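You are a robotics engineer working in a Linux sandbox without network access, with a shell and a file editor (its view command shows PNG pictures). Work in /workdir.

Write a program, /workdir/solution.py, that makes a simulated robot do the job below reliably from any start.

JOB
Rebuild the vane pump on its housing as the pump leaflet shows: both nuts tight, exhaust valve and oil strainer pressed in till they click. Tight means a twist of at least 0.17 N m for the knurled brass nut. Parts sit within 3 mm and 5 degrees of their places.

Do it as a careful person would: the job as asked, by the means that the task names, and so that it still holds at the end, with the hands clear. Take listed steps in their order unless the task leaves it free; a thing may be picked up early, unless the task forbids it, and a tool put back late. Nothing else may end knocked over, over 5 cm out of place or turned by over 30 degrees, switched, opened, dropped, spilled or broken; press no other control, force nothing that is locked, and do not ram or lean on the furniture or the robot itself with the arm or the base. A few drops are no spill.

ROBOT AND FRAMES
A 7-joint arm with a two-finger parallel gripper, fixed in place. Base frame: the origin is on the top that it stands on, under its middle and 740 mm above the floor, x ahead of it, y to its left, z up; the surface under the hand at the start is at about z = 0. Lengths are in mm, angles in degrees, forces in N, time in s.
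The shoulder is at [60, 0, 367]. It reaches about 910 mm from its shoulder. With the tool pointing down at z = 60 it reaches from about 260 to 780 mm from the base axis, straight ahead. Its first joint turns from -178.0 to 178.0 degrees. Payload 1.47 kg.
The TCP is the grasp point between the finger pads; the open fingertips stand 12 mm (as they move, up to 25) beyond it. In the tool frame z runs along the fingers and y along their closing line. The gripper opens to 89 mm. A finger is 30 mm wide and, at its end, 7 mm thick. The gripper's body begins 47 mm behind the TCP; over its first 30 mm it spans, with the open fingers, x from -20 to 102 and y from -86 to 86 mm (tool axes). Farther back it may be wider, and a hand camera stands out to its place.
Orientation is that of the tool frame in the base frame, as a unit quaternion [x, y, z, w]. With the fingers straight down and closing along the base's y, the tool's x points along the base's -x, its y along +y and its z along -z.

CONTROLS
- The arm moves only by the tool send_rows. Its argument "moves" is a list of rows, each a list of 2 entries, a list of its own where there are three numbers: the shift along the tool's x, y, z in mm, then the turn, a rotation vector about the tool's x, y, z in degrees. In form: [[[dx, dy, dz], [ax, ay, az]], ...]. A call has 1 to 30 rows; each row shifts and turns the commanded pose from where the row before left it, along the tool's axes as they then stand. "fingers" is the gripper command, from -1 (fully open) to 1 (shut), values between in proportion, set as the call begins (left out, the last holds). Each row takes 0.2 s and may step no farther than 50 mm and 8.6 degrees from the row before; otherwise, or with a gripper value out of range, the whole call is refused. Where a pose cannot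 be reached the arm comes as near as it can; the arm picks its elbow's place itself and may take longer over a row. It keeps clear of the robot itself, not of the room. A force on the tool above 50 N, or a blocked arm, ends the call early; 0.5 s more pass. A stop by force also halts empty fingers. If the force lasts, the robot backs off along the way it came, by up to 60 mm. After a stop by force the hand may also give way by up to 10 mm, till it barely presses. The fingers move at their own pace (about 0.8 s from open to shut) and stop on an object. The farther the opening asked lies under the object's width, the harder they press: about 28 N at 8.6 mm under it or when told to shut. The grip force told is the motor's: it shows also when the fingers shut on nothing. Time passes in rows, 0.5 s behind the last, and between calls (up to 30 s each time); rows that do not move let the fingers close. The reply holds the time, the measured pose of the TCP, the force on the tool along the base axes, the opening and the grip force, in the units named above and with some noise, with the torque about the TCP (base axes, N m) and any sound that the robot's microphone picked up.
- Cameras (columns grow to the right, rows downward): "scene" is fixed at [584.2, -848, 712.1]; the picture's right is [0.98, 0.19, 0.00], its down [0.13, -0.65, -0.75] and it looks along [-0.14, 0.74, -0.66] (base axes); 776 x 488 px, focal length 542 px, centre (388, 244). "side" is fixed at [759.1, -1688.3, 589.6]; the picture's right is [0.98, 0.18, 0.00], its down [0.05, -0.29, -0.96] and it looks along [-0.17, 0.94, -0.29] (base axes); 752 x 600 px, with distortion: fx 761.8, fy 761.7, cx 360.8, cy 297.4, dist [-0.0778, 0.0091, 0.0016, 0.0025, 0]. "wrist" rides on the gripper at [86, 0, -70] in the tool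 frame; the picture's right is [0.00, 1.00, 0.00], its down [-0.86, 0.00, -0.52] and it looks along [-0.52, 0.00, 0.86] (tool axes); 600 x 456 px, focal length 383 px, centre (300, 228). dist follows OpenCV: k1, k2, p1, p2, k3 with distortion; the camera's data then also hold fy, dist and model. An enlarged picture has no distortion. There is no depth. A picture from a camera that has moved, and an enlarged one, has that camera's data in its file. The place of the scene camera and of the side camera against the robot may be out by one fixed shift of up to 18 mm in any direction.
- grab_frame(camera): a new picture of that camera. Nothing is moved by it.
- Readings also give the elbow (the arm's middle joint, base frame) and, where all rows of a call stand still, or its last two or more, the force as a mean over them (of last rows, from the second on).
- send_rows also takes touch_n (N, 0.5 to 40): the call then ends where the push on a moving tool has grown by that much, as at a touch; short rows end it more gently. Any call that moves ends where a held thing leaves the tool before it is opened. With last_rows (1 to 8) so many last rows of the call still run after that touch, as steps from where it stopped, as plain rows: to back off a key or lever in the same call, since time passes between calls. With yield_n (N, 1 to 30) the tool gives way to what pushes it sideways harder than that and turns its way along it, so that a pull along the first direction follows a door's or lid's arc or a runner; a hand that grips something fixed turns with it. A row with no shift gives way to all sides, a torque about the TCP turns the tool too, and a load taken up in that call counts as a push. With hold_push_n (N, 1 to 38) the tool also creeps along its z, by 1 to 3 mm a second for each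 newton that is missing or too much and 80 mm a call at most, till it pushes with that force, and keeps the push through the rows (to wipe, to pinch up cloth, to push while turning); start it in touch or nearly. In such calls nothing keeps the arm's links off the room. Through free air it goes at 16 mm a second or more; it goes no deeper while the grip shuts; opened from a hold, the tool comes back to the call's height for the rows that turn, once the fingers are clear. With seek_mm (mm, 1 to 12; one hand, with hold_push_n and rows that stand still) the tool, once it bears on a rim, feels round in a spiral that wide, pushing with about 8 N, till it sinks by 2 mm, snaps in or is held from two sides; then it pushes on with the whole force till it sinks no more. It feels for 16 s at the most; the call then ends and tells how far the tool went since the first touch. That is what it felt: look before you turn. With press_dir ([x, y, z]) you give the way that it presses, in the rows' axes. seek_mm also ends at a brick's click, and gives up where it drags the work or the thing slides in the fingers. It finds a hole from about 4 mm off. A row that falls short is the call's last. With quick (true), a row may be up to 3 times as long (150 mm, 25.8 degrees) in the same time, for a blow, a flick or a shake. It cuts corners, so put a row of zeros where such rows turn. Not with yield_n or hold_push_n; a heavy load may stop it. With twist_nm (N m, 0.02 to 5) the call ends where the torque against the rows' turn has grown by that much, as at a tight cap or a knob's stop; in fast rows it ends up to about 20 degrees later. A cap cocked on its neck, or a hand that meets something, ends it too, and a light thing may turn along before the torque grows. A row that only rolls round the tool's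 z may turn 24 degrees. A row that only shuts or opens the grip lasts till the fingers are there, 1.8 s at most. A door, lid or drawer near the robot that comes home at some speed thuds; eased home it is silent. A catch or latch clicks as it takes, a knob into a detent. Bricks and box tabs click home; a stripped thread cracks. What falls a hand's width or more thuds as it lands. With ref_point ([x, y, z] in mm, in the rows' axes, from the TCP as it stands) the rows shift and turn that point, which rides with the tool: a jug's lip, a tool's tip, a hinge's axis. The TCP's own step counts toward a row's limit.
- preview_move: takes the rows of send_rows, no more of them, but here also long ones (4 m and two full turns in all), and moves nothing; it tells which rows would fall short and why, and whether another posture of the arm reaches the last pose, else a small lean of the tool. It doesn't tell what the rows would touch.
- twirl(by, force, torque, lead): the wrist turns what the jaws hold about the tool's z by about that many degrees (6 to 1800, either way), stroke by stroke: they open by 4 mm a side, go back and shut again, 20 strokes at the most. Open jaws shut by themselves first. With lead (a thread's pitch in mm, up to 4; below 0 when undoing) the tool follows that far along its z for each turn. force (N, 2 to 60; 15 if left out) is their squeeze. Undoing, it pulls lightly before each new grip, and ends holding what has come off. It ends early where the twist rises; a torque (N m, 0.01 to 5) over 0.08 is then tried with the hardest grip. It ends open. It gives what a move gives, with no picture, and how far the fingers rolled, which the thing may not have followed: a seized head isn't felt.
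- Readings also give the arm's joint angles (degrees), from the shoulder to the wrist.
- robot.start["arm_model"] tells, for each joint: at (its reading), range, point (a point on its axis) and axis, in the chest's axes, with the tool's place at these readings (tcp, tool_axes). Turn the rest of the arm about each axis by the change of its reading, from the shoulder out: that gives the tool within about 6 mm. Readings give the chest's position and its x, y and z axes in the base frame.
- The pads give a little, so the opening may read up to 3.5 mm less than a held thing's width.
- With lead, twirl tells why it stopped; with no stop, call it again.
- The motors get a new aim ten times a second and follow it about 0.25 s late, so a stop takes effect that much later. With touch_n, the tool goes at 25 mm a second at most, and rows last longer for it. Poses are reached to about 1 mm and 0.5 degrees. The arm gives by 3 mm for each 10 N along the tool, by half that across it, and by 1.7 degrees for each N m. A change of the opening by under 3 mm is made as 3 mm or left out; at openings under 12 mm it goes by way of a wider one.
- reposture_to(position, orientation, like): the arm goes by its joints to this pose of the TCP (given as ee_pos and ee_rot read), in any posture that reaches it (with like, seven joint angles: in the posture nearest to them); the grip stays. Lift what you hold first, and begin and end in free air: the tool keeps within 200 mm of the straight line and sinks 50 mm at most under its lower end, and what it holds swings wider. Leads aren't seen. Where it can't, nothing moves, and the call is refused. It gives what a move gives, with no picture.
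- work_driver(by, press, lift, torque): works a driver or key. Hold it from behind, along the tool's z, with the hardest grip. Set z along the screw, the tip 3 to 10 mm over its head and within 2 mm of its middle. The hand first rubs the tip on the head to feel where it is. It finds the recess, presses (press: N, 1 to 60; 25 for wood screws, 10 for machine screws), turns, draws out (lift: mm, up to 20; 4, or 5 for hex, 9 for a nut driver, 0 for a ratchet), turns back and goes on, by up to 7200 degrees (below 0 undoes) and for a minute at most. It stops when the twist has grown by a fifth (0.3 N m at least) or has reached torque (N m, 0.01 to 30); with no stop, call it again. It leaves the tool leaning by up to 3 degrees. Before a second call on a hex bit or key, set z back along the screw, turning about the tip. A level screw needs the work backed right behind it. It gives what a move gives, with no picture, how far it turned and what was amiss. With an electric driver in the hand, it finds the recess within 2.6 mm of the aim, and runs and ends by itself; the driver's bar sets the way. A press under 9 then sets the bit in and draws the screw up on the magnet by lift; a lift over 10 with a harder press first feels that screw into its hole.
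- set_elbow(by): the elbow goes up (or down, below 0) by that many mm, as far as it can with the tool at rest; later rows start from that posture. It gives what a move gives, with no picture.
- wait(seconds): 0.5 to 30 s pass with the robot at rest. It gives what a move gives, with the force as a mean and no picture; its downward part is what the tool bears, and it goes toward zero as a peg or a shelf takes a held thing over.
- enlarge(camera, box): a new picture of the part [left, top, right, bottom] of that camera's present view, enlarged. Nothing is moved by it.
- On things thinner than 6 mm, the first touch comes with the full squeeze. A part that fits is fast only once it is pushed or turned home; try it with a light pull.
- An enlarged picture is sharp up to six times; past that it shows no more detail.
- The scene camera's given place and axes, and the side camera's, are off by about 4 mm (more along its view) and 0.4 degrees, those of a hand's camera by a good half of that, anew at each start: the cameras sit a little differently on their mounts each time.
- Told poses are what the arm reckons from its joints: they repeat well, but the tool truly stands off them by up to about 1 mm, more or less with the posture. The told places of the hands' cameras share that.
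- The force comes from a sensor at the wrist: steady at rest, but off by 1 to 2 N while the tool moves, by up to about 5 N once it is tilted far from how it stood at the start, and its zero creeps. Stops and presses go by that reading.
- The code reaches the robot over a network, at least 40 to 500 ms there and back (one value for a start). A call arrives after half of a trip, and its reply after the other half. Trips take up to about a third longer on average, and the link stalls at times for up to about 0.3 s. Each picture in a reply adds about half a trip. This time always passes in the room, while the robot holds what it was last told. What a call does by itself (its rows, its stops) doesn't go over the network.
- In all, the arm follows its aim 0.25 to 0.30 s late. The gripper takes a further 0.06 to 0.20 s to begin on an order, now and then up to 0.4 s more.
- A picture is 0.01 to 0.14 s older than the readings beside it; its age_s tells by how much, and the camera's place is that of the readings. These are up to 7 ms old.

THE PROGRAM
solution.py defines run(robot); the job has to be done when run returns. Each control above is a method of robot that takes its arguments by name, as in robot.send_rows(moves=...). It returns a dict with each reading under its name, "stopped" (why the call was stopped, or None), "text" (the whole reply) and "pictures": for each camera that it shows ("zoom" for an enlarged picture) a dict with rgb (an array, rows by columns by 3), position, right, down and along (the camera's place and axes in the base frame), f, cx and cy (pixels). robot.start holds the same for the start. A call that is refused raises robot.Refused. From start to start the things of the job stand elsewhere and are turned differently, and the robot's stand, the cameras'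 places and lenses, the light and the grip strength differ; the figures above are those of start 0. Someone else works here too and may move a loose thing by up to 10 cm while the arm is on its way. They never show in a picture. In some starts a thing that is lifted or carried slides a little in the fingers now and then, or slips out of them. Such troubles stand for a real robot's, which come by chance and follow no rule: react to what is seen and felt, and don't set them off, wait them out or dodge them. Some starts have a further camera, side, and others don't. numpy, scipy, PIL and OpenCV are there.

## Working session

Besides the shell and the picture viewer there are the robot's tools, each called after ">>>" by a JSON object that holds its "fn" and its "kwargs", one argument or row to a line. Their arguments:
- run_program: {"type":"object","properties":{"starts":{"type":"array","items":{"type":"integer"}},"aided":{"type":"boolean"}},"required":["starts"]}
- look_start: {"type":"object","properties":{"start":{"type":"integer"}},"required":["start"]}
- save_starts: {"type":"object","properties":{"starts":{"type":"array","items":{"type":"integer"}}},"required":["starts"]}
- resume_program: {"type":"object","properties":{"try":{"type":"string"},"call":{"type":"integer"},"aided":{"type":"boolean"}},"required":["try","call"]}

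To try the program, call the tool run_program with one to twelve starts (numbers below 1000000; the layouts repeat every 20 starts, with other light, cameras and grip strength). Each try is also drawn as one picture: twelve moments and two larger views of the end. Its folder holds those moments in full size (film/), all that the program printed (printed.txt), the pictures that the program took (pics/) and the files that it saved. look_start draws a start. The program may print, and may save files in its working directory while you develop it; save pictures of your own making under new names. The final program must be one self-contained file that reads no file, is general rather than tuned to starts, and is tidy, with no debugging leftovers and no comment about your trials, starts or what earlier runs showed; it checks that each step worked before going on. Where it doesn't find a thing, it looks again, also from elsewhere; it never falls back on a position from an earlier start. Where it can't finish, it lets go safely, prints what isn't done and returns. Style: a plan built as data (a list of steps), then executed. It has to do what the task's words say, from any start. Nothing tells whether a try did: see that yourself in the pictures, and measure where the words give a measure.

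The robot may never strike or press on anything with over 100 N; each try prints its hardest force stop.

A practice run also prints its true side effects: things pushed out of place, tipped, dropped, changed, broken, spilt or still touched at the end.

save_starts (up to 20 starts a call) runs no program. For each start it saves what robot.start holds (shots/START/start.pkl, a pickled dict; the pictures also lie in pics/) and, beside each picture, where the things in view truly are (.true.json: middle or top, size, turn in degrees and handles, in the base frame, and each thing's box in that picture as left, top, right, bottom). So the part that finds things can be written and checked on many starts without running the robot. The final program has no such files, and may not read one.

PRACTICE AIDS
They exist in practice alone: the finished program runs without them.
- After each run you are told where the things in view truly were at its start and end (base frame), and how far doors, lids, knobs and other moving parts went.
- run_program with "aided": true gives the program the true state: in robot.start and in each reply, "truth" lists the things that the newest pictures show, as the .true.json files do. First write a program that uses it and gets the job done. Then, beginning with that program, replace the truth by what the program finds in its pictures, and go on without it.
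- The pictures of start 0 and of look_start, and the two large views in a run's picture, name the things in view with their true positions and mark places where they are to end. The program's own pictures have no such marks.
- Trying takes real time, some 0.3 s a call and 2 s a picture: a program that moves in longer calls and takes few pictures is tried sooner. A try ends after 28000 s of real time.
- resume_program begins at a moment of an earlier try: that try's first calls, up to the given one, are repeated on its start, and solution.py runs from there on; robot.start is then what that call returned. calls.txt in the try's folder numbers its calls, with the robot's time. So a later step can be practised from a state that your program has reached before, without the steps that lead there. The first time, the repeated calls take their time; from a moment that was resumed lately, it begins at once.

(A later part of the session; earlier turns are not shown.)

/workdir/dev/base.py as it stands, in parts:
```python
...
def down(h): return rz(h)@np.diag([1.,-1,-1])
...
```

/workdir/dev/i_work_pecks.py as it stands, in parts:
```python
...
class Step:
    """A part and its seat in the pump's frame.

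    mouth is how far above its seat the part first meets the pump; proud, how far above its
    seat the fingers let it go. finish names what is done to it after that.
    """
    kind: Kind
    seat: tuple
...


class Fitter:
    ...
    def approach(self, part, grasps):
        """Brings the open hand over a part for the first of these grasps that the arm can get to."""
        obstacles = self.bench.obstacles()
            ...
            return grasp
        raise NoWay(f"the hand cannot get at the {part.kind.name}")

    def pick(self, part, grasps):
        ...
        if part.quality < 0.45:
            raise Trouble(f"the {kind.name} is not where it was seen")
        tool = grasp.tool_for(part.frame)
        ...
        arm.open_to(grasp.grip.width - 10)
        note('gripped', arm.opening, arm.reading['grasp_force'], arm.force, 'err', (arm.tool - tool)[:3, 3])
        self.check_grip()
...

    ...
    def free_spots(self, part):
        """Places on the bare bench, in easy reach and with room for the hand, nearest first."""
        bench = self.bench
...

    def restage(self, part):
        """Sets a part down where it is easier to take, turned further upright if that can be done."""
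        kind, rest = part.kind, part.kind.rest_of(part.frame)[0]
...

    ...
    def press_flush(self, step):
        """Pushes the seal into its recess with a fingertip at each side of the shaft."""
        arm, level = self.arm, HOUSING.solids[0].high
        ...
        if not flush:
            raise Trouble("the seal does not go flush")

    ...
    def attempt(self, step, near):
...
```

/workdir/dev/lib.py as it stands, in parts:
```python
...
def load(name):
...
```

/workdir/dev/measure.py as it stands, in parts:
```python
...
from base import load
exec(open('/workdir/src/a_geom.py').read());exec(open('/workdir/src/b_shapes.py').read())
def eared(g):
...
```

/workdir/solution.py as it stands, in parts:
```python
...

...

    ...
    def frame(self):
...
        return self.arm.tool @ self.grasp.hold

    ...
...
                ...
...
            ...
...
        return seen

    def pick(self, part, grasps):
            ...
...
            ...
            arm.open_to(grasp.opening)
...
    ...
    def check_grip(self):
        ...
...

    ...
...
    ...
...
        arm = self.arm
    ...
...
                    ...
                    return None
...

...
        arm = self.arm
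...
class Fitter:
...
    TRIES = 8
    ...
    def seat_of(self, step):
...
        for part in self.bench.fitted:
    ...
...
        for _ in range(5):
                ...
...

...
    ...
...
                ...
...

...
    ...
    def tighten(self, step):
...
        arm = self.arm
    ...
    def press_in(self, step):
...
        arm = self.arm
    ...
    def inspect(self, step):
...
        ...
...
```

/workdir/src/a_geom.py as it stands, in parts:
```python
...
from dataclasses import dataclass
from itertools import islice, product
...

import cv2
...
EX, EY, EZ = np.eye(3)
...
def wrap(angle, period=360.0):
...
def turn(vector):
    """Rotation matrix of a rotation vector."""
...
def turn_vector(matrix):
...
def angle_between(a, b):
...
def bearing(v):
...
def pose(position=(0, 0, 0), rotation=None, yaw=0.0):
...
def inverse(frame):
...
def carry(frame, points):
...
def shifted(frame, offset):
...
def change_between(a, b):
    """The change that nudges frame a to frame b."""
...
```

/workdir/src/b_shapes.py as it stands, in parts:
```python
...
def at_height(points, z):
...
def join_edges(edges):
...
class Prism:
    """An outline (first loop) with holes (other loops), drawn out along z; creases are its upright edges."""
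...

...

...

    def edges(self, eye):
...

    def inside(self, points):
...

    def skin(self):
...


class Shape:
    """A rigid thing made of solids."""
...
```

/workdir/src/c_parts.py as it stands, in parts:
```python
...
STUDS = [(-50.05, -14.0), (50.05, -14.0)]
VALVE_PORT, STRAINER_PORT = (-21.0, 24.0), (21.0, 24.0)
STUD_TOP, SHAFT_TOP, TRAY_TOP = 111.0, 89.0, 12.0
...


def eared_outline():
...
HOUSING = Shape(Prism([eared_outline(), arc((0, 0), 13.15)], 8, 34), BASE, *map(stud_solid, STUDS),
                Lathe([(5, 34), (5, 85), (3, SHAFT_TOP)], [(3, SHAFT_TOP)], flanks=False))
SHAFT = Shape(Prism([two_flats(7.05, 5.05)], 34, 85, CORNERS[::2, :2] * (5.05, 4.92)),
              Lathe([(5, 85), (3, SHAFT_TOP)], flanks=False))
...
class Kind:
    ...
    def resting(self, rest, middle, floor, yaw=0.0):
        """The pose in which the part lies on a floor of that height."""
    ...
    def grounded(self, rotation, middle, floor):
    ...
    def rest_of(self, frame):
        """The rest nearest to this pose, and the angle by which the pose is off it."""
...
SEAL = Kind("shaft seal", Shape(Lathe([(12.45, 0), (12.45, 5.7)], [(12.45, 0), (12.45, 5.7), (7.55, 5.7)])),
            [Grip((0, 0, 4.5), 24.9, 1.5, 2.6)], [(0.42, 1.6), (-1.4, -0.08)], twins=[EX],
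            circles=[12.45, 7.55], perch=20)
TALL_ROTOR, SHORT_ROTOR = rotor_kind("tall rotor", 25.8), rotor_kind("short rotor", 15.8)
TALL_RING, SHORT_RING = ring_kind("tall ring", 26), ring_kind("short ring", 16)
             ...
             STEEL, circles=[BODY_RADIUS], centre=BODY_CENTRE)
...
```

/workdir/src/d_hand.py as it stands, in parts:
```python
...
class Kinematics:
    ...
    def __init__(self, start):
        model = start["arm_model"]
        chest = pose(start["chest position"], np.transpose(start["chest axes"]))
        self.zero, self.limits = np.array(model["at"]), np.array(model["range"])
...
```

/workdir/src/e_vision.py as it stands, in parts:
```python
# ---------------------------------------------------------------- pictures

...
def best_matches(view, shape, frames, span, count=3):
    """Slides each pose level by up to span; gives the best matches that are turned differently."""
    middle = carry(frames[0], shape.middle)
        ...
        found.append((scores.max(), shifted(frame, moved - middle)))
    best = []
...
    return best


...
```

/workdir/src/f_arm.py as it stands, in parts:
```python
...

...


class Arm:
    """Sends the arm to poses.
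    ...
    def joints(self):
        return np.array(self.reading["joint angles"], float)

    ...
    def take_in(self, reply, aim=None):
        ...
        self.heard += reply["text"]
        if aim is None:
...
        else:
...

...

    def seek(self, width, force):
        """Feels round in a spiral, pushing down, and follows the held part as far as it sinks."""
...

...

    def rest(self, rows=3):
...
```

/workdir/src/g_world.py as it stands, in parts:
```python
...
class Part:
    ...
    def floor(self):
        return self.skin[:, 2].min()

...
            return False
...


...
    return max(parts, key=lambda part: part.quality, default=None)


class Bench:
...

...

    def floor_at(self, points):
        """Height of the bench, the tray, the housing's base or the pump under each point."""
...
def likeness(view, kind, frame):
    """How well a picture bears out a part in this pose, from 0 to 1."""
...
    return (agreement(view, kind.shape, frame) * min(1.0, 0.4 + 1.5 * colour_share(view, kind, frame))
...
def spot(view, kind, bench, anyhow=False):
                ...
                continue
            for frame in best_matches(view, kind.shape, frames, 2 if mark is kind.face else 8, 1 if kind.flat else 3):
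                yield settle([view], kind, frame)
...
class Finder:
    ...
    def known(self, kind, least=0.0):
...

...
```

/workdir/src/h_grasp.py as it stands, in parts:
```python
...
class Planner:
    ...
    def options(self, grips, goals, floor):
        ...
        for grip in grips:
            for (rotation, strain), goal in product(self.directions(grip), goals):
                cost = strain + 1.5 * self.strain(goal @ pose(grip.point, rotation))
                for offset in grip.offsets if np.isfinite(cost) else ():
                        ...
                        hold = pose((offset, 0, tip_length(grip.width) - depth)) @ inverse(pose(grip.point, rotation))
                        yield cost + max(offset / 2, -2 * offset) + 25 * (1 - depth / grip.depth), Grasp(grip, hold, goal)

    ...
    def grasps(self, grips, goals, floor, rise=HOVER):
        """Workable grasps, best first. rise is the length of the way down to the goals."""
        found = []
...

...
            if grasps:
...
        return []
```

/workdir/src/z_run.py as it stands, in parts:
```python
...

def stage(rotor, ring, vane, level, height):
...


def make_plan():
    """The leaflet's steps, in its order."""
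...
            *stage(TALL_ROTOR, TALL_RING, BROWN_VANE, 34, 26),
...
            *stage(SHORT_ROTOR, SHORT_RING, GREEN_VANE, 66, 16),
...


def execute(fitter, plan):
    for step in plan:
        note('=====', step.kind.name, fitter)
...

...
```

View /workdir/v/m.png

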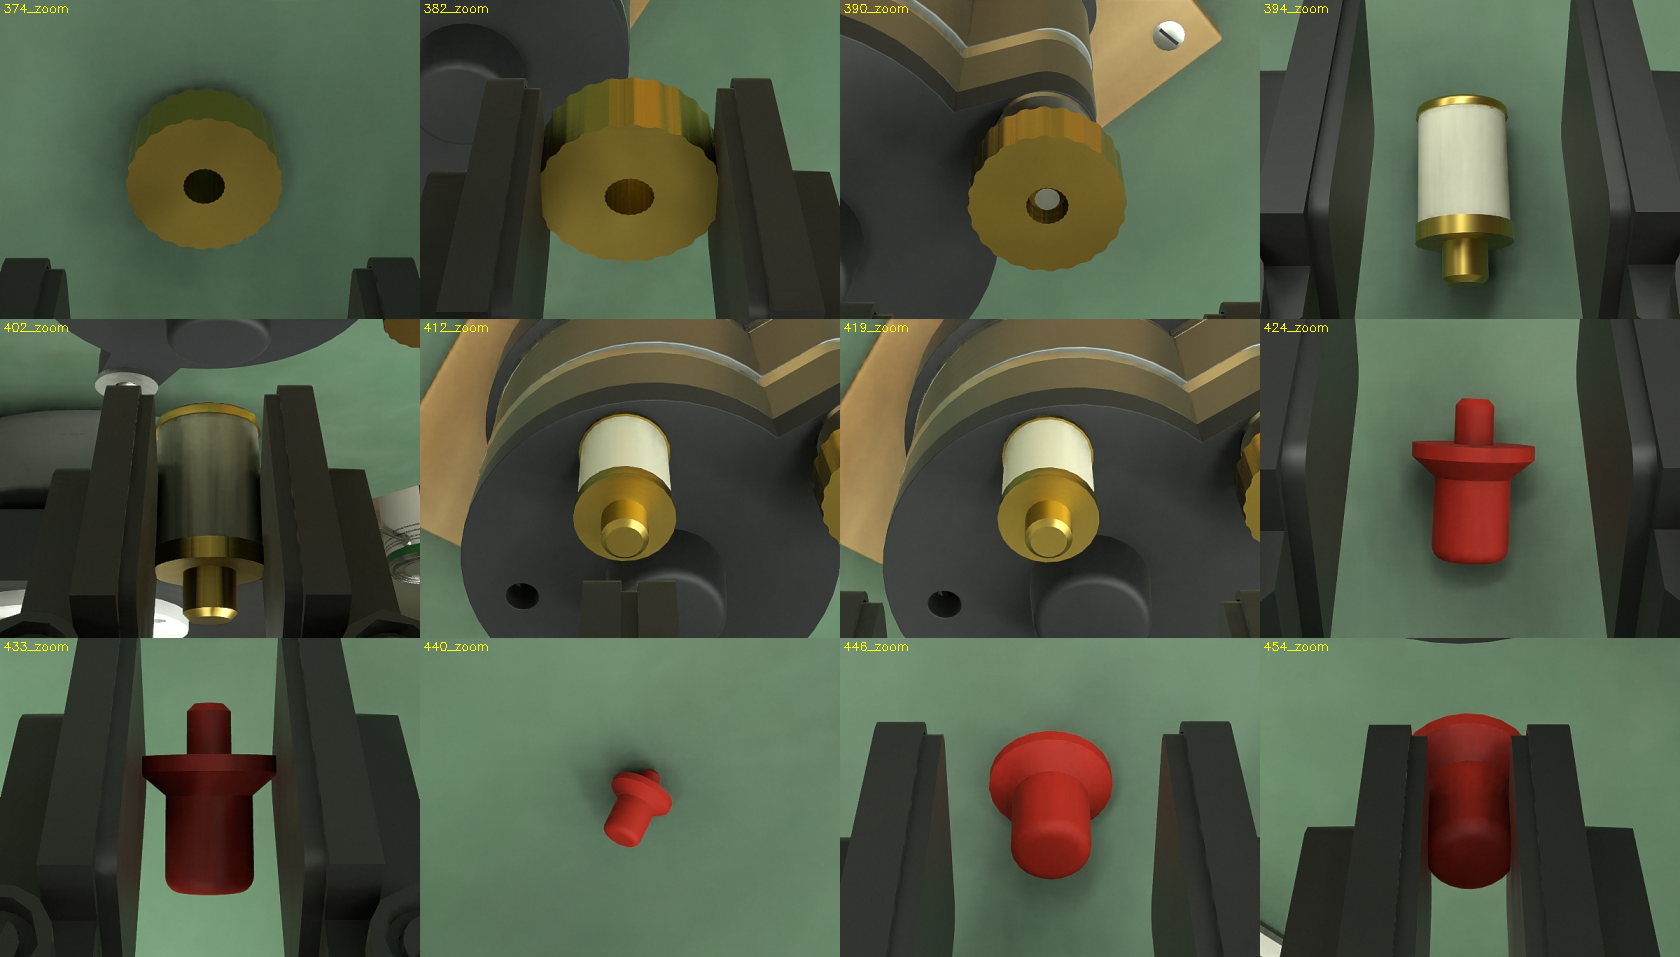

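```bash
cd /workdir
python3 - <<'EOF'
s=open('/workdir/src/b_shapes.py').read()
s=s.replace('''class Shape:''','''class Placed:
    """A solid in a pose of its own."""

    def __init__(self, solid, frame):
        self.solid, self.frame, self.back = solid, frame, inverse(frame)

    def edges(self, eye):
        points, tangents = self.solid.edges(carry(self.back, eye))
        return carry(self.frame, points), tangents @ self.frame[:3, :3].T

    def inside(self, points):
        return self.solid.inside(carry(self.back, points))

    def skin(self):
        return carry(self.frame, self.solid.skin())


class Shape:''')
open('/workdir/src/b_shapes.py','w').write(s)

s=open('/workdir/src/e_vision.py').read()
s=s.replace('''    return [frame for _, frame in sorted(found, key=lambda match: -match[0])[:count]]
''','''    best = []
    for _, frame in sorted(found, key=lambda match: -match[0]):
        if len(best) < count and all(np.linalg.norm(change_between(other, frame)[3:]) > 30 for other in best):
            best.append(frame)
    return best
''').replace("gives those whose edges match the picture best.","gives the best matches that are turned differently.")
open('/workdir/src/e_vision.py','w').write(s)

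s=open('/workdir/src/g_world.py').read()
s=s.replace("shown = view.shows(carry(frame, kind.shape.skin[::5])).mean()","shown = view.holds(view.project(carry(frame, kind.shape.skin[::5]))).mean()")
s=s.replace("2 if mark is kind.face else 7, 2 - kind.flat)","2 if mark is kind.face else 8, 1 if kind.flat else 3)")
s=s.replace('''    def floor_at(''','''    def assembly(self):
        """The pump as far as it is built: base, studs, shaft and the uppermost layer."""
        body, base, *posts = HOUSING.solids
        layers = [part for part in self.fitted if part.kind.flat]
        top = max((part.skin[:, 2].max() for part in layers if part.kind in lookalikes(PLATE)), default=body.high)
        uppermost = [Placed(solid, inverse(self.pump) @ part.frame) for part in self.fitted
                     if part.skin[:, 2].max() > top - 2 and (part.kind.flat or part.kind.round) for solid in part.kind.shape.solids]
        if top > body.high:
            body = Prism([eared_outline()], body.low, top - 1)
            body.sharp_edges = join_edges([])
        return Shape(body, base, *posts, *uppermost)

    def floor_at(''')
open('/workdir/src/g_world.py','w').write(s)

s=open('/workdir/src/f_arm.py').read()
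s=s.replace('''        if aim is None:
            self.aim, self.doubt = self.tool, 1.0''','''        if aim is None:
            self.aim, self.doubt = self.tool, 1 + self.force @ self.force / 4''')
s=s.replace('''    def seek(self, width, force):
        """Feels round in a spiral, pushing down, and follows the held part as far as it sinks."""
        self.follow([self.aim] * 3, hold_push_n=force, seek_mm=width, press_dir=(-self.aim[2, :3]).tolist())
''','''    def push(self, force, rows, **options):
        """Bears straight down with a force."""
        self.follow([self.aim] * rows, hold_push_n=force, press_dir=(-self.aim[2, :3]).tolist(), **options)

    def seek(self, width, force):
        """Feels round in a spiral, pushing down, and follows the held part as far as it sinks."""
        self.push(force, 3, seek_mm=width)

    def ease(self):
        """Takes the strain out of the arm where it still bears on something."""
        if np.linalg.norm(self.force) > 4:
            give = self.aim[:3, :3] @ (self.force @ self.aim[:3, :3] * COMPLIANCE)
            self.follow([shifted(self.aim, give)] * 3)
            self.take_in(self.reading)
''')
s=s.replace('class Arm:','COMPLIANCE = np.array([0.15, 0.15, 0.3])\n\n\nclass Arm:')
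open('/workdir/src/f_arm.py','w').write(s)
s=open('/workdir/src/h_grasp.py').read()
s=s.replace("cost + abs(offset) + 25","cost + max(offset / 2, -2 * offset) + 25")
open('/workdir/src/h_grasp.py','w').write(s)
EOF
cat > src/i_work.py <<'EOF'
# ---------------------------------------------------------------- handling the parts

class Handler:
    """Picks parts up, carries them and sets them down. spot is where the part in work was last known to be."""

    def __init__(self, finder):
        self.finder, self.eyes, self.arm, self.bench = finder, finder.eyes, finder.arm, finder.bench
        self.kind = self.grasp = self.spot = None

    @property
    def frame(self):
        """The pose of the held part."""
        return self.arm.tool @ self.grasp.hold

    def rise(self, height, speed=80.0):
        self.arm.move(shifted(self.arm.aim, EZ * height), speed)

    def approach(self, part, grasps):
        """Brings the open hand over a part for the first of these grasps that the arm can get to."""
        obstacles = self.bench.obstacles()
        for grasp in grasps[:10]:
            tool = grasp.tool_for(part.frame)
            if abs(self.arm.opening - grasp.opening) > 3:
                self.arm.open_to(grasp.opening)
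            try:
                self.arm.travel(shifted(tool, EZ * HOVER), obstacles, onward=[tool])
            except NoWay:
                continue
            note('grasp', part.kind.name, grasp.grip.width, carry(grasp.hold, grasp.grip.point), 'pick', np.linalg.norm(split(tool)[0]), split(tool)[1], 'place', np.linalg.norm(split(grasp.tool_for(grasp.goal))[0]), split(grasp.tool_for(grasp.goal))[1])
            return grasp
        raise NoWay(f"the hand cannot get at the {part.kind.name}")

    def confirm(self, part):
        """Takes a last look at a part from just above it and gives it as it lies now."""
        kind = part.kind
        view = self.eyes.snap(part.middle, kind.shape.radius + 15)
        self.bench.loose.remove(part)
        seen = best_of(settle([view], kind, frame) for frame in [part.frame] + best_matches(view, kind.shape, [part.frame], 6))
        note('hover', seen.middle, seen.quality)
        if seen.quality < 0.9:
            rival = best_of([seen] + [other for alike in lookalikes(kind) for other in spot(view, alike, self.bench, True)])
            if rival.quality > max(BELIEVABLE, seen.quality + 0.05) and not seen.lies_like(rival):
                note('rival', rival.kind.name, rival.middle, rival.kind.rest_of(rival.frame), rival.quality)
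                self.bench.add(rival)
                raise Trouble(f"the {kind.name} lies otherwise than it seemed")
        if seen.quality < BELIEVABLE:
            raise Trouble(f"the {kind.name} is not where it was seen")
        if not part.lies_like(seen, 7):
            self.bench.add(seen)
            raise Trouble(f"the {kind.name} has moved")
        return seen

    def pick(self, part, grasps):
        arm = self.arm
        self.spot = part.middle
        grasp = self.approach(part, grasps)
        part = self.confirm(part)
        tool = grasp.tool_for(part.frame)
        tips = carry(tool, Hand(grasp.opening).corners)[:, 2].min()
        above = shifted(tool, EZ * (part.skin[:, 2].max() - tips + 5))
        arm.move(above, 60)
        if not arm.follow(arm.straight(arm.corrected(tool), 12) + [arm.corrected(tool)] * 2, touch_n=4):
            if arm.tool[2, 3] - tool[2, 3] > 1.2:
                raise Trouble(f"the fingers met something beside the {part.kind.name}")
        point = carry(inverse(arm.tool) @ part.frame, grasp.grip.point) * (1, 0, 1)
        hold = shifted(grasp.hold, point - carry(grasp.hold, grasp.grip.point))
        self.kind, self.grasp = part.kind, Grasp(grasp.grip, hold, grasp.goal)
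        arm.open_to(grasp.grip.width - 10)
        note('gripped', arm.opening, arm.reading['grasp_force'], arm.force, 'err', (arm.tool - tool)[:3, 3])
        if not self.holding():
            arm.open_to(grasp.opening)
            raise Trouble(f"the fingers did not close on the {part.kind.name} as they should")
        free = shifted(arm.aim, EZ * 12)
        arm.glide(arm.straight(free, 25) + arm.straight(shifted(arm.aim, EZ * HOVER), 80, free))
        self.check_grip()

    def holding(self):
        return self.grasp is not None and -3.6 < self.arm.opening - self.grasp.grip.width < 1.6

    def check_grip(self):
        self.spot = self.frame[:3, 3]
        if not self.holding():
            raise Trouble(f"the {self.kind.name} has left the fingers")

    def carry_over(self, rise):
        tool = self.grasp.tool_for(self.grasp.goal)
        try:
            self.arm.travel(shifted(tool, EZ * rise), self.bench.obstacles(), (self.kind.shape, self.grasp.hold), [tool])
        finally:
            self.check_grip()

    def measure_hold(self, view):
        """Fits the held part in a picture, allowing for its having slid along the pads."""
        grasp, shape = self.grasp, self.kind.shape

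        def fitted(hold, slack, reach):
            frame, axes = view.tool @ hold, view.tool[:3, :3]
            lever = frame[:3, :3] @ -grasp.grip.point
            basis = np.block([[axes, np.radians(np.cross(axes.T, lever)).T], [np.zeros((3, 3)), axes]])
            frame = fit([view], shape, frame, basis * slack, reach)
            return agreement(view, shape, frame), inverse(view.tool) @ frame

        quality, hold = fitted(grasp.hold, (0.5, 0.15, 0.3, 0.05, 0.1, 0.5), 1.0)
        note('held', carry(hold, grasp.grip.point) - carry(grasp.hold, grasp.grip.point), turn_vector(hold @ inverse(grasp.hold)), quality)
        if quality < 0.85:
            across = CAMERA[:3, 1]
            slid = max((fitted(shifted(grasp.hold, across * shift), (2, 0.15, 2, 0.05, 5, 1), 2.0) for shift in (0, -2.5, 2.5, -5, 5)),
                       key=lambda match: match[0])
            note('  slid?', carry(slid[1], grasp.grip.point) - carry(grasp.hold, grasp.grip.point), turn_vector(slid[1] @ inverse(grasp.hold)), slid[0])
            if slid[0] > max(quality + 0.15, 0.6):
                quality, hold = slid
        if quality > 0.45:
            grasp.hold = hold
        view.screens.append((shape, view.tool @ grasp.hold))

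    def descend(self, tool, height, touch):
        """Goes down to just past a tool pose, feeling its way from that height on; slow at first and at last."""
        arm = self.arm
        arm.move(shifted(tool, EZ * (height + 4)), 60)
        goal, frames, left = arm.corrected(tool), [], height + 4
        while left > -1.2:
            left -= 1.0 if min(height - left - 6, left - 4) < 0 else 3.0
            frames.append(shifted(goal, EZ * left))
        arm.follow(frames, touch_n=touch)
        note('  lower', (arm.tool - tool)[:3, 3], arm.force, bool(arm.reading['stopped']))

    def release(self):
        self.spot = self.frame[:3, 3]
        self.arm.ease()
        self.arm.open_to(self.grasp.opening)
        self.grasp = None

    def free_spots(self, part):
        """Places on the bare bench, in easy reach and with room for the hand, nearest first."""
        bench = self.bench
        bare = ndimage.binary_closing(bench.bare_cells(self.eyes.overview()))
        cells = np.rint((bench.obstacles(but=part).points[:, :2] - bench.cells[0, 0, :2]) / bench.CELL).astype(int)
        bare[tuple(cells.clip(0, len(bare) - 1).T[::-1])] = False
        room = ndimage.distance_transform_edt(bare) * bench.CELL - part.kind.shape.radius
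        reach = bench.distances(self.arm.kinematics.shoulder)
        cost = bench.distances(part.middle) / 4 + abs(reach - 470).clip(60) - 4 * room.clip(0, 60)
        cost[room < 15] = np.inf
        while np.isfinite(cost.min()):
            place = bench.cells.reshape(-1, 3)[cost.argmin()]
            cost[bench.distances(place) < 90] = np.inf
            yield place

    def restage(self, part):
        """Sets a part down where it is easier to take, turned further upright if that can be done."""
        grasps = Planner(self.arm.kinematics, self.bench, part).staging_grasps(list(islice(self.free_spots(part), 2)))
        note('restage', part.kind.rest_of(part.frame), [part.kind.rest_of(g.goal) for g in grasps[:1]])
        self.pick(part, grasps)
        self.set_down()

    def set_down(self):
        kind = self.kind
        self.carry_over(HOVER)
        self.measure_hold(self.eyes.snap(carry(self.frame, kind.shape.middle), kind.shape.radius + 12))
        self.descend(shifted(self.grasp.tool_for(self.grasp.goal), -EZ), 6, 1.5)
        self.release()
        self.rise(HOVER)
        self.finder.look_again(kind, self.spot)

    def put_away(self):
        """Sets the held part down on the bench, the way up that it was to be let go."""
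        kind, goal = self.kind, self.grasp.goal
        for place, yaw in product(islice(self.free_spots(Part(kind, self.frame)), 3), (0, 60, -60, 120, -120)):
            self.grasp.goal = kind.grounded(turn(EZ * yaw) @ goal[:3, :3], place, 0.0)
            try:
                return self.set_down()
            except NoWay:
                if not self.grasp:
                    return None
        raise NoWay(f"there is no place to set the {kind.name} down")

    def get_clear(self):
        """After a mishap: draws the hand up out of the work and empties it."""
        arm = self.arm
        if not self.holding():
            self.grasp = None
        lowest = carry(arm.tool, Hand(arm.opening).corners)[:, 2].min()
        if self.grasp:
            lowest = min(lowest, carry(self.frame, self.kind.shape.skin)[:, 2].min())
        clear = STUD_TOP + 20 if np.linalg.norm((arm.tool - self.bench.pump)[:2, 3]) < 90 else HOVER + 10
        if lowest < clear:
            self.rise(clear - lowest, 30)
        if self.grasp:
            self.put_away()


# ---------------------------------------------------------------- fitting the parts

@dataclass
class Step:
    """A part and its seat in the pump's frame.

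    mouth is how far above its seat the part first meets the pump; proud, how far above its
    seat it is carried. finish is what is done to it from there. host is the fitted part that
    takes it, where that is not the housing.
    """
    kind: Kind
    seat: tuple
    mouth: float
    proud: float = 0.0
    finish: Callable = None
    host: Kind = None


class Fitter:
    """Carries out the steps. pump is the pump's pose as last seen from close by."""
    TRIES = 8

    def __init__(self, robot, kinds):
        self.robot, self.arm = robot, Arm(robot)
        self.bench = Bench(self.arm.kinematics.shoulder)
        self.eyes = Eyes(robot, self.arm, self.bench)
        self.finder = Finder(self.eyes, kinds)
        self.hand = Handler(self.finder)
        self.pump = None

    def seat_of(self, step):
        """A step's seat in the pump's frame, following its host's play."""
        for part in self.bench.fitted:
            if part.kind is step.host:
                host = inverse(self.bench.pump) @ part.frame
                return pose(host[:3, 3] * (1, 1, 0), yaw=wrap(bearing(host[:3, 0]), 180)) @ pose(step.seat)
        return pose(step.seat)

    def measure_pump(self, view):
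        assembly = self.bench.assembly()
        frame = fit([view], assembly, self.bench.pump, (0.7, 0.7, 0.3, 0, 0, 0.2), 1.8)
        note('pump', (frame - self.bench.pump)[:3, 3], turn_vector(frame @ inverse(self.bench.pump))[2], agreement(view, assembly, frame))
        self.pump = frame if agreement(view, assembly, frame) > 0.45 else self.bench.pump

    def fitting_grasps(self, part, step):
        kind, goal = part.kind, shifted(self.bench.pump @ self.seat_of(step), EZ * step.proud)
        turns = [pose(yaw=yaw) for yaw in range(0, 360, 15)] if kind.round else kind.twins
        around = self.bench.floor_at(carry(self.bench.pump, at_height([(0, 20), (0, 40)], 0.0))).min()
        floor = max(goal[2, 3] - step.proud, around)
        planner = Planner(self.arm.kinematics, self.bench, part)
        return planner.grasps([grip for grip in kind.grips if grip.fitting], [goal @ twin for twin in turns], floor, self.rise_for(step))

    @staticmethod
    def rise_for(step):
        """How far above its goal a part is clear of the studs."""
        return max(HOVER, STUD_TOP + 22 - step.seat[2] - step.proud - step.kind.shape.skin[:, 2].min())

    def fetch(self, step):
        """Takes the step's part in a grasp that can fit it, setting it down in between if need be."""
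        for _ in range(5):
            part = self.finder.find(step.kind, self.hand.spot)
            grasps = self.fitting_grasps(part, step)
            try:
                return self.hand.pick(part, grasps)
            except NoWay:
                self.hand.restage(part)
        raise Trouble(f"the {step.kind.name} cannot be taken the right way")

    def height(self, step):
        """How far the held part is above its seat."""
        middle = step.kind.shape.middle
        return carry(self.hand.frame, middle)[2] - carry(self.pump @ self.seat_of(step), middle)[2]

    def insert(self, step):
        """Brings the held part over the pump and lowers it; where it is stopped short, feels for the way in."""
        hand, grasp = self.hand, self.hand.grasp
        hand.carry_over(self.rise_for(step))
        view = self.eyes.snap(carry(hand.frame, step.kind.shape.middle) - EZ * 25, 62)
        hand.measure_hold(view)
        self.measure_pump(view)
        hand.descend(grasp.tool_for(self.pump @ inverse(self.bench.pump) @ grasp.goal), step.mouth - step.proud, 3.5)
        for width in (2.5, 2.5, 4, None):
            hand.check_grip()
            if self.height(step) < step.proud + 1.3:
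                return
            if width:
                self.arm.seek(width, 6)
                note('  sought', self.height(step), self.arm.force)
        raise Trouble(f"the {step.kind.name} does not go in")

    def fingertips_over(self, point, heading, opening):
        """The upright tool pose with the fingertips at a point of the pump's frame."""
        return tool_pose(carry(self.pump, point) + EZ * tip_length(opening), heading)

    def fingertip_height(self):
        return self.arm.tool[2, 3] - tip_length(self.arm.opening) - self.pump[2, 3]

    def press_flush(self, step):
        """Pushes the seal into its recess with a fingertip at each side of the shaft."""
        arm, level = self.arm, HOUSING.solids[0].high
        self.hand.release()
        arm.move(self.fingertips_over(EZ * (level + 9), split(arm.aim)[1], 18), 30)
        arm.open_to(17.5)
        arm.feel(shifted(arm.aim, -EZ * 10), 8, 3)
        for force in (15, 37):
            arm.push(force, 10)
            note('press', force, self.fingertip_height(), arm.force)
            if self.fingertip_height() < level + 0.7:
                return
        raise Trouble("the seal does not go flush")

    def tighten(self, step):
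        """Runs a nut down its thread till the twist is well over what counts as tight."""
        arm = self.arm
        top = step.seat[2] + self.height(step) + NUT.face[2]
        self.hand.release()
        heading = arm.kinematics.azimuth(self.pump) + 40
        tool = self.fingertips_over((*step.seat[:2], top - 9), heading, 25)
        self.hand.rise(25)
        arm.travel(shifted(tool, EZ * 25), self.bench.obstacles(), onward=[tool])
        arm.move(tool, 30)
        for _ in range(4):
            reply = arm.take_in(self.robot.twirl(by=1800, force=15, torque=NUT_TWIST, lead=NUT_LEAD))
            note('twirl', self.fingertip_height(), arm.joints, arm.opening, arm.force, {k: v for k, v in reply.items() if k not in ('pictures', 'text', 'truth', 'ee_pos', 'ee_rot', 'joint angles', 'elbow', 'chest position', 'chest axes')})
            if reply["stopped"]:
                break

    def press_in(self, step):
        """Pushes a plug home till it clicks: in the grip, and if that is not enough, with the shut fingers."""
        arm = self.arm
        for force in (15, 26, 37):
            if "click" not in arm.heard:
                arm.push(force, 8)
                note('push', force, self.height(step), arm.force, arm.opening, arm.tool[:3, 3])
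        self.hand.release()
        if "click" in arm.heard:
            return
        self.hand.rise(HOVER)
        arm.open_to(0)
        seat = self.seat_of(step)
        tool = self.fingertips_over(carry(seat, step.kind.face + EZ * 9), arm.kinematics.azimuth(self.pump), 0)
        arm.travel(shifted(tool, EZ * 25), self.bench.obstacles(), onward=[tool])
        self.eyes.snap(carry(self.pump @ seat, step.kind.shape.middle), 30)
        arm.move(tool, 50)
        arm.feel(shifted(tool, -EZ * 10), 6, 3)
        arm.push(38, 15)
        note('press', self.fingertip_height(), arm.force)

    def inspect(self, step):
        """Checks in a picture that the part sits at its seat, and notes just how."""
        kind, seat = step.kind, self.seat_of(step)
        view = self.eyes.snap(carry(self.pump @ seat, kind.shape.middle), max(45, kind.shape.radius + 12))
        view.screens.append((kind.shape, self.pump @ seat))
        self.measure_pump(view)
        view.screens[-1:] = [(self.bench.assembly(), self.pump), (SHAFT, self.pump)]
        frame = fit([view], kind.shape, self.pump @ seat, (1, 1, 0.2, 0, 0, 2), 1.5)
        found = inverse(self.pump) @ frame
        error, quality = change_between(seat, found), agreement(view, kind.shape, frame)
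        note('inspect', error, quality, colour_share(view, kind, frame))
        if quality < 0.5 or np.linalg.norm(error[:3]) > 2.5:
            raise Trouble(f"the {kind.name} is not seen at its seat")
        self.bench.fitted.append(Part(kind, self.bench.pump @ found))

    def carry_out(self, step):
        """Does a step, trying again after a mishap."""
        self.hand.spot = self.bench.pump[:3, 3]
        for left in reversed(range(self.TRIES)):
            try:
                self.hand.get_clear()
                self.fetch(step)
                self.arm.heard = ""
                self.insert(step)
                if step.finish:
                    step.finish(self, step)
                else:
                    self.hand.release()
                self.arm.ease()
                self.hand.rise(HOVER, 60)
                return self.inspect(step)
            except Trouble as trouble:
                note('TROUBLE', trouble)
                if not left:
                    raise


EOF
python3 - <<'EOF'
s=open('/workdir/src/h_grasp.py').read()
s=s.replace("for (rotation, strain), (goal, extra) in product","for (rotation, strain), goal in product").replace("strain + extra + 1.5","strain + 1.5").replace("goals are (pose, cost) pairs; rise is the way down to them.","rise is the length of the way down to the goals.")
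s=s.rstrip()+'''

    def staging_grasps(self, places):
        """Grasps that bring the part to one of these places on the bench, as near upright as can be."""
        kind = self.part.kind
        for rest, place in product(range(kind.rest_of(self.part.frame)[0] + 1), places):
            goals = [kind.resting(rest, place, 0.0, yaw) @ twin for yaw in range(0, 360, 20) for twin in kind.twins]
            grasps = self.grasps(kind.grips, goals, 0.0)
            if grasps:
                return grasps
        return []


'''
open('/workdir/src/h_grasp.py','w').write(s)
s=open('/workdir/src/g_world.py').read()
s=s.replace('''        return self.skin[:, 2].min()
''','''        return self.skin[:, 2].min()

    def lies_like(self, other, tolerance=3.0):
        if other.kind is not self.kind or np.linalg.norm(other.middle - self.middle) > tolerance:
            return False
        if self.kind.round:
            return angle_between(self.frame[:3, 2], other.frame[:3, 2]) < 15
        return any(np.linalg.norm(change_between(self.frame @ twin, other.frame)[3:]) < 15 for twin in self.kind.twins)


def best_of(parts):
    return max(parts, key=lambda part: part.quality, default=None)
''')
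s=s.replace('''        parts = [part for part in self.bench.loose if part.kind is kind and part.quality > least]
        return max(parts, key=lambda part: part.quality, default=None)''','''        return best_of(part for part in self.bench.loose if part.kind is kind and part.quality > least)''')
open('/workdir/src/g_world.py','w').write(s)
s=open('/workdir/src/a_geom.py').read().replace('from itertools import islice, product\n','from itertools import islice, product\nfrom typing import Callable\n');open('/workdir/src/a_geom.py','w').write(s)
s=open('/workdir/src/c_parts.py').read().replace("= 111.0, 89.0, 12.0\n","= 111.0, 89.0, 12.0\nNUT_LEAD, NUT_TWIST = 1.0, 0.25\n");open('/workdir/src/c_parts.py','w').write(s)
s=open('/workdir/src/z_run.py').read()
a=s.index('HOSTS');b=s.index('def execute')
s=s[:a]+'''def stage(rotor, ring, vane, level, height):
    return [Step(rotor, (0, 0, level), mouth=SHAFT_TOP - level),
            Step(ring, (0, 0, level), mouth=STUD_TOP - level),
            *(Step(vane, (x, 0, level), mouth=height, proud=8.5, host=rotor) for x in (-19.9, 19.9))]


def make_plan():
    """The leaflet's steps, in its order."""
    return [Step(SEAL, (0, 0, 28), mouth=SHAFT_TOP - 28, proud=5.2, finish=Fitter.press_flush),
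            *stage(TALL_ROTOR, TALL_RING, BROWN_VANE, 34, 26),
            Step(PLATE, (0, 0, 60), mouth=STUD_TOP - 60),
            *stage(SHORT_ROTOR, SHORT_RING, GREEN_VANE, 66, 16),
            Step(COVER, (0, 0, 82), mouth=STUD_TOP - 82),
            *(Step(WASHER, (*stud, 90), mouth=STUD_TOP - 90, proud=3.5) for stud in STUDS),
            *(Step(NUT, (*stud, 92), mouth=STUD_TOP - 92, proud=5.5, finish=Fitter.tighten) for stud in STUDS),
            Step(STRAINER, (*STRAINER_PORT, 90), mouth=7, proud=4.6, finish=Fitter.press_in, host=COVER),
            Step(VALVE, (*VALVE_PORT, 90), mouth=7, proud=4.6, finish=Fitter.press_in, host=COVER)]


'''+s[b:]
s=s.replace("fitter.attempt(step, fitter.bench.pump[:3, 3])","fitter.carry_out(step)")
open('/workdir/src/z_run.py','w').write(s)
EOF
cat > dev/t_plan.py <<'EOF'
"""offline: can each part of each saved layout be grasped? usage: t_plan.py 'range(20)' [seed]"""
exec(open('/workdir/dev/lib.py').read())
def note(*a): pass
NAMES={'orange shaft seal':SEAL,'tall slotted rotor':TALL_ROTOR,'tall stator ring':TALL_RING,'tall brown vane':BROWN_VANE,'short slotted rotor':SHORT_ROTOR,'short stator ring':SHORT_RING,'short green vane':GREEN_VANE,'flat middle plate':PLATE,'black end cover':COVER,'small steel washer':WASHER,'knurled brass nut':NUT,'red exhaust valve':VALVE}
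class Rob:
    def __init__(s,i): s.start=pickle.load(open(f'/workdir/shots/{i}/start.pkl','rb'))
    def grab_frame(s,camera): return s.start
def setup(i):
    r=Rob(i);plan=make_plan();f=Fitter(r,[s.kind for s in plan]);b=f.bench;v=f.eyes.overview()
    import os
    if not os.path.exists(f'/tmp/fix{i}.pkl'):
        B,_=find_base(v,v.ground(v.size/2),500);T,_=find_tray(v,B[:3,3],400);L,_=find_leaflet(v,B[:3,3],420)
        if (L-B)[:3,3]@B[:3,1]<0: B=B@pose(yaw=180)
        pickle.dump((B,T,L),open(f'/tmp/fix{i}.pkl','wb'))
    B,T,L=pickle.load(open(f'/tmp/fix{i}.pkl','rb'));things=[]
    for g in _g.glob(f'/workdir/shots/{i}/pics/*.true.json'):
        for t in json.load(open(g))['things']:
            if t['name'] in NAMES and not any(t['centre']==u['centre'] for u in things): things.append(t)
    if (T-B)[:3,3]@T[:3,0]<0: T=T@pose(yaw=180)
    e=(np.array([t for t in things if 'seal' in t['name']][0]['centre'])-carry(T,(-94,-30,0)))*(1,1,0)
    b.pump,b.tray,b.leaflet=shifted(B@pose((0,-2.3,0)),e),shifted(T,e),shifted(L,e);f.eyes.scene.error[:3]+=e@v.told[:3,:3]
    for t in things:
        k=NAMES[t['name']];rest=0 if t['tilt']<20 else (2 if k is VALVE else 1)
        b.loose.append(Part(k,k.resting(rest,t['centre'],max(0,t['foot_top_z'][0]),t['yaw'])))
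    return f,plan
def tilt(T): return round(np.linalg.norm(split(T)[0]))
def simulate(f,step,part):
    b=f.bench;out=[]
    for n in range(4):
        g=f.fitting_grasps(part,step)
        if g: out.append(f'fit({tilt(g[0].tool_for(part.frame))},{tilt(g[0].tool_for(g[0].goal))},x{carry(g[0].hold,g[0].grip.point)[0]:.0f})');break
        g=Planner(f.arm.kinematics,b,part).staging_grasps(list(islice(f.hand.free_spots(part),2)))
        if not g: out.append('FAIL');break
        out.append(f'stage{part.kind.rest_of(g[0].goal)[0]}({tilt(g[0].tool_for(part.frame))},{tilt(g[0].tool_for(g[0].goal))},w{g[0].grip.width:.0f})');part.frame=g[0].goal
    else: out.append('LOOP')
    return out
if __name__=='__main__':
  for i in eval(sys.argv[1]):
    f,plan=setup(i);b=f.bench;t=time.time();o=[]
    if len(sys.argv)>2:
        rng=np.random.default_rng(i+100*int(sys.argv[2]))
        for p in b.loose:
            if p.kind not in(SEAL,WASHER,BROWN_VANE): p.frame=p.kind.grounded(turn(EZ*rng.uniform(0,360))@p.frame[:3,:3],p.middle,p.floor)
    for step in plan:
        part=f.finder.known(step.kind)
        if step.kind is STRAINER and f.finder.known(VALVE):
            v=f.finder.known(VALVE);b.loose.remove(v);part=Part(STRAINER,STRAINER.resting(1,v.middle,0,37*i));b.loose.append(part)
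        if part is not None:
            r=round(np.linalg.norm(part.middle[:2]-(60,0)));res=simulate(f,step,part);b.loose.remove(part)
            if step.kind is STRAINER: b.loose.append(v)
            if not(len(res)==1 and res[0].startswith(('fit(0,0','fit(8,8'))): o.append(f"{step.kind.name}@{r}:{'>'.join(res)}")
        b.fitted.append(Part(step.kind,b.pump@pose(step.seat)))
    print(i,f'{time.time()-t:.0f}s',*o,sep=' | ',flush=True)
EOF
python3 dev/build.py; export OMP_NUM_THREADS=1 OPENBLAS_NUM_THREADS=1; (python3 dev/t_plan.py 'range(0,10)' > /tmp/a.txt 2>&1 &  python3 dev/t_plan.py 'range(10,20)' > /tmp/b.txt 2>&1; wait); cat /tmp/a.txt /tmp/b.txt
```

```text
1977 lines
0 | 19s | tall ring@162:stage0(16,16,w13)>fit(0,0,x0) | oil strainer@690:fit(64,26,x11) | exhaust valve@690:stage1(8,56,w20)>fit(40,2,x0)
1 | 29s | tall rotor@159:fit(24,24,x0) | short rotor@236:fit(24,24,x0) | green vane@379:stage0(0,0,w5)>fit(8,8,x8) | oil strainer@579:fit(64,26,x11) | exhaust valve@579:stage1(56,8,w20)>fit(40,2,x0)
2 | 25s | middle plate@775:FAIL | green vane@802:FAIL | knurled nut@255:FAIL | oil strainer@385:fit(64,26,x11) | exhaust valve@385:stage1(8,56,w20)>fit(40,2,x0)
3 | 31s | tall rotor@141:fit(24,24,x0) | oil strainer@281:stage1(0,0,w32)>fit(64,26,x11) | exhaust valve@281:stage1(0,64,w12)>fit(40,2,x0)
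4 | 32s | tall rotor@196:fit(16,16,x0) | green vane@320:stage0(8,8,w20)>fit(8,8,x11) | knurled nut@147:fit(24,24,x0) | oil strainer@725:stage1(8,8,w18)>fit(64,26,x11) | exhaust valve@725:stage1(8,56,w20)>fit(40,2,x0)
5 | 19s | tall ring@163:stage0(16,16,w13)>fit(0,0,x0) | green vane@354:fit(16,16,x11) | oil strainer@788:FAIL | exhaust valve@788:FAIL
6 | 23s | tall ring@198:stage0(8,8,w13)>fit(0,0,x0) | short rotor@253:fit(16,16,x0) | oil strainer@535:fit(32,58,x8) | exhaust valve@535:stage1(56,8,w20)>fit(40,2,x0)
7 | 14s | middle plate@802:FAIL | oil strainer@808:FAIL | exhaust valve@808:FAIL
8 | 19s | middle plate@797:FAIL | oil strainer@581:fit(64,26,x11) | exhaust valve@581:stage1(64,0,w20)>fit(40,2,x0)
9 | 30s | tall ring@170:fit(16,16,x0) | green vane@439:stage0(0,0,w20)>fit(8,8,x8) | green vane@715:stage0(40,40,w5)>fit(8,8,x11) | oil strainer@441:fit(48,42,x-11) | exhaust valve@441:stage1(0,64,w12)>fit(40,2,x0)
10 | 20s | middle plate@751:fit(16,16,x12) | green vane@764:fit(24,24,x-11) | oil strainer@594:fit(64,26,x11) | exhaust valve@594:stage1(8,56,w20)>fit(40,2,x0)
11 | 24s | tall rotor@200:fit(16,16,x0) | middle plate@760:fit(16,16,x12) | oil strainer@469:fit(64,26,x11) | exhaust valve@469:stage1(64,0,w20)>fit(40,2,x0)
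12 | 27s | tall rotor@164:stage0(24,24,w54)>fit(0,0,x0) | short rotor@235:fit(16,16,x0) | oil strainer@459:fit(64,26,x11) | exhaust valve@459:stage1(56,8,w20)>fit(40,2,x0)
13 | 25s | tall ring@191:fit(16,16,x0) | green vane@451:fit(24,24,x11) | green vane@756:fit(24,24,x11) | oil strainer@428:fit(64,26,x11) | exhaust valve@428:stage1(64,0,w20)>fit(24,18,x4)
14 | 24s | tall rotor@174:fit(16,16,x0) | tall ring@188:fit(16,16,x0) | middle plate@754:fit(16,16,x12) | oil strainer@810:stage1(40,40,w18)>fit(32,58,x8) | exhaust valve@810:FAIL
15 | 20s | tall ring@178:fit(16,16,x0) | middle plate@754:fit(16,16,x-12) | green vane@760:stage0(16,16,w20)>fit(8,8,x8) | oil strainer@642:stage1(0,0,w32)>fit(56,34,x-11) | exhaust valve@642:stage1(0,64,w12)>fit(32,10,x4)
16 | 23s | tall rotor@153:fit(40,40,x0) | tall ring@180:fit(16,16,x0) | middle plate@747:fit(16,16,x12) | oil strainer@297:fit(24,66,x-4) | exhaust valve@297:stage1(0,64,w12)>fit(40,2,x0)
17 | 31s | middle plate@788:FAIL | green vane@505:stage0(0,0,w20)>fit(8,8,x8) | green vane@529:FAIL | oil strainer@577:fit(64,26,x-11) | exhaust valve@577:stage1(64,0,w20)>fit(8,34,x0)
18 | 20s | tall ring@173:stage0(16,16,w13)>fit(0,0,x0) | oil strainer@346:fit(24,66,x-4) | exhaust valve@346:stage1(64,0,w20)>fit(40,2,x0)
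19 | 28s | tall ring@143:stage0(24,24,w13)>fit(0,0,x0) | oil strainer@649:fit(64,26,x-11) | exhaust valve@649:stage1(0,64,w12)>fit(40,2,x0)
```

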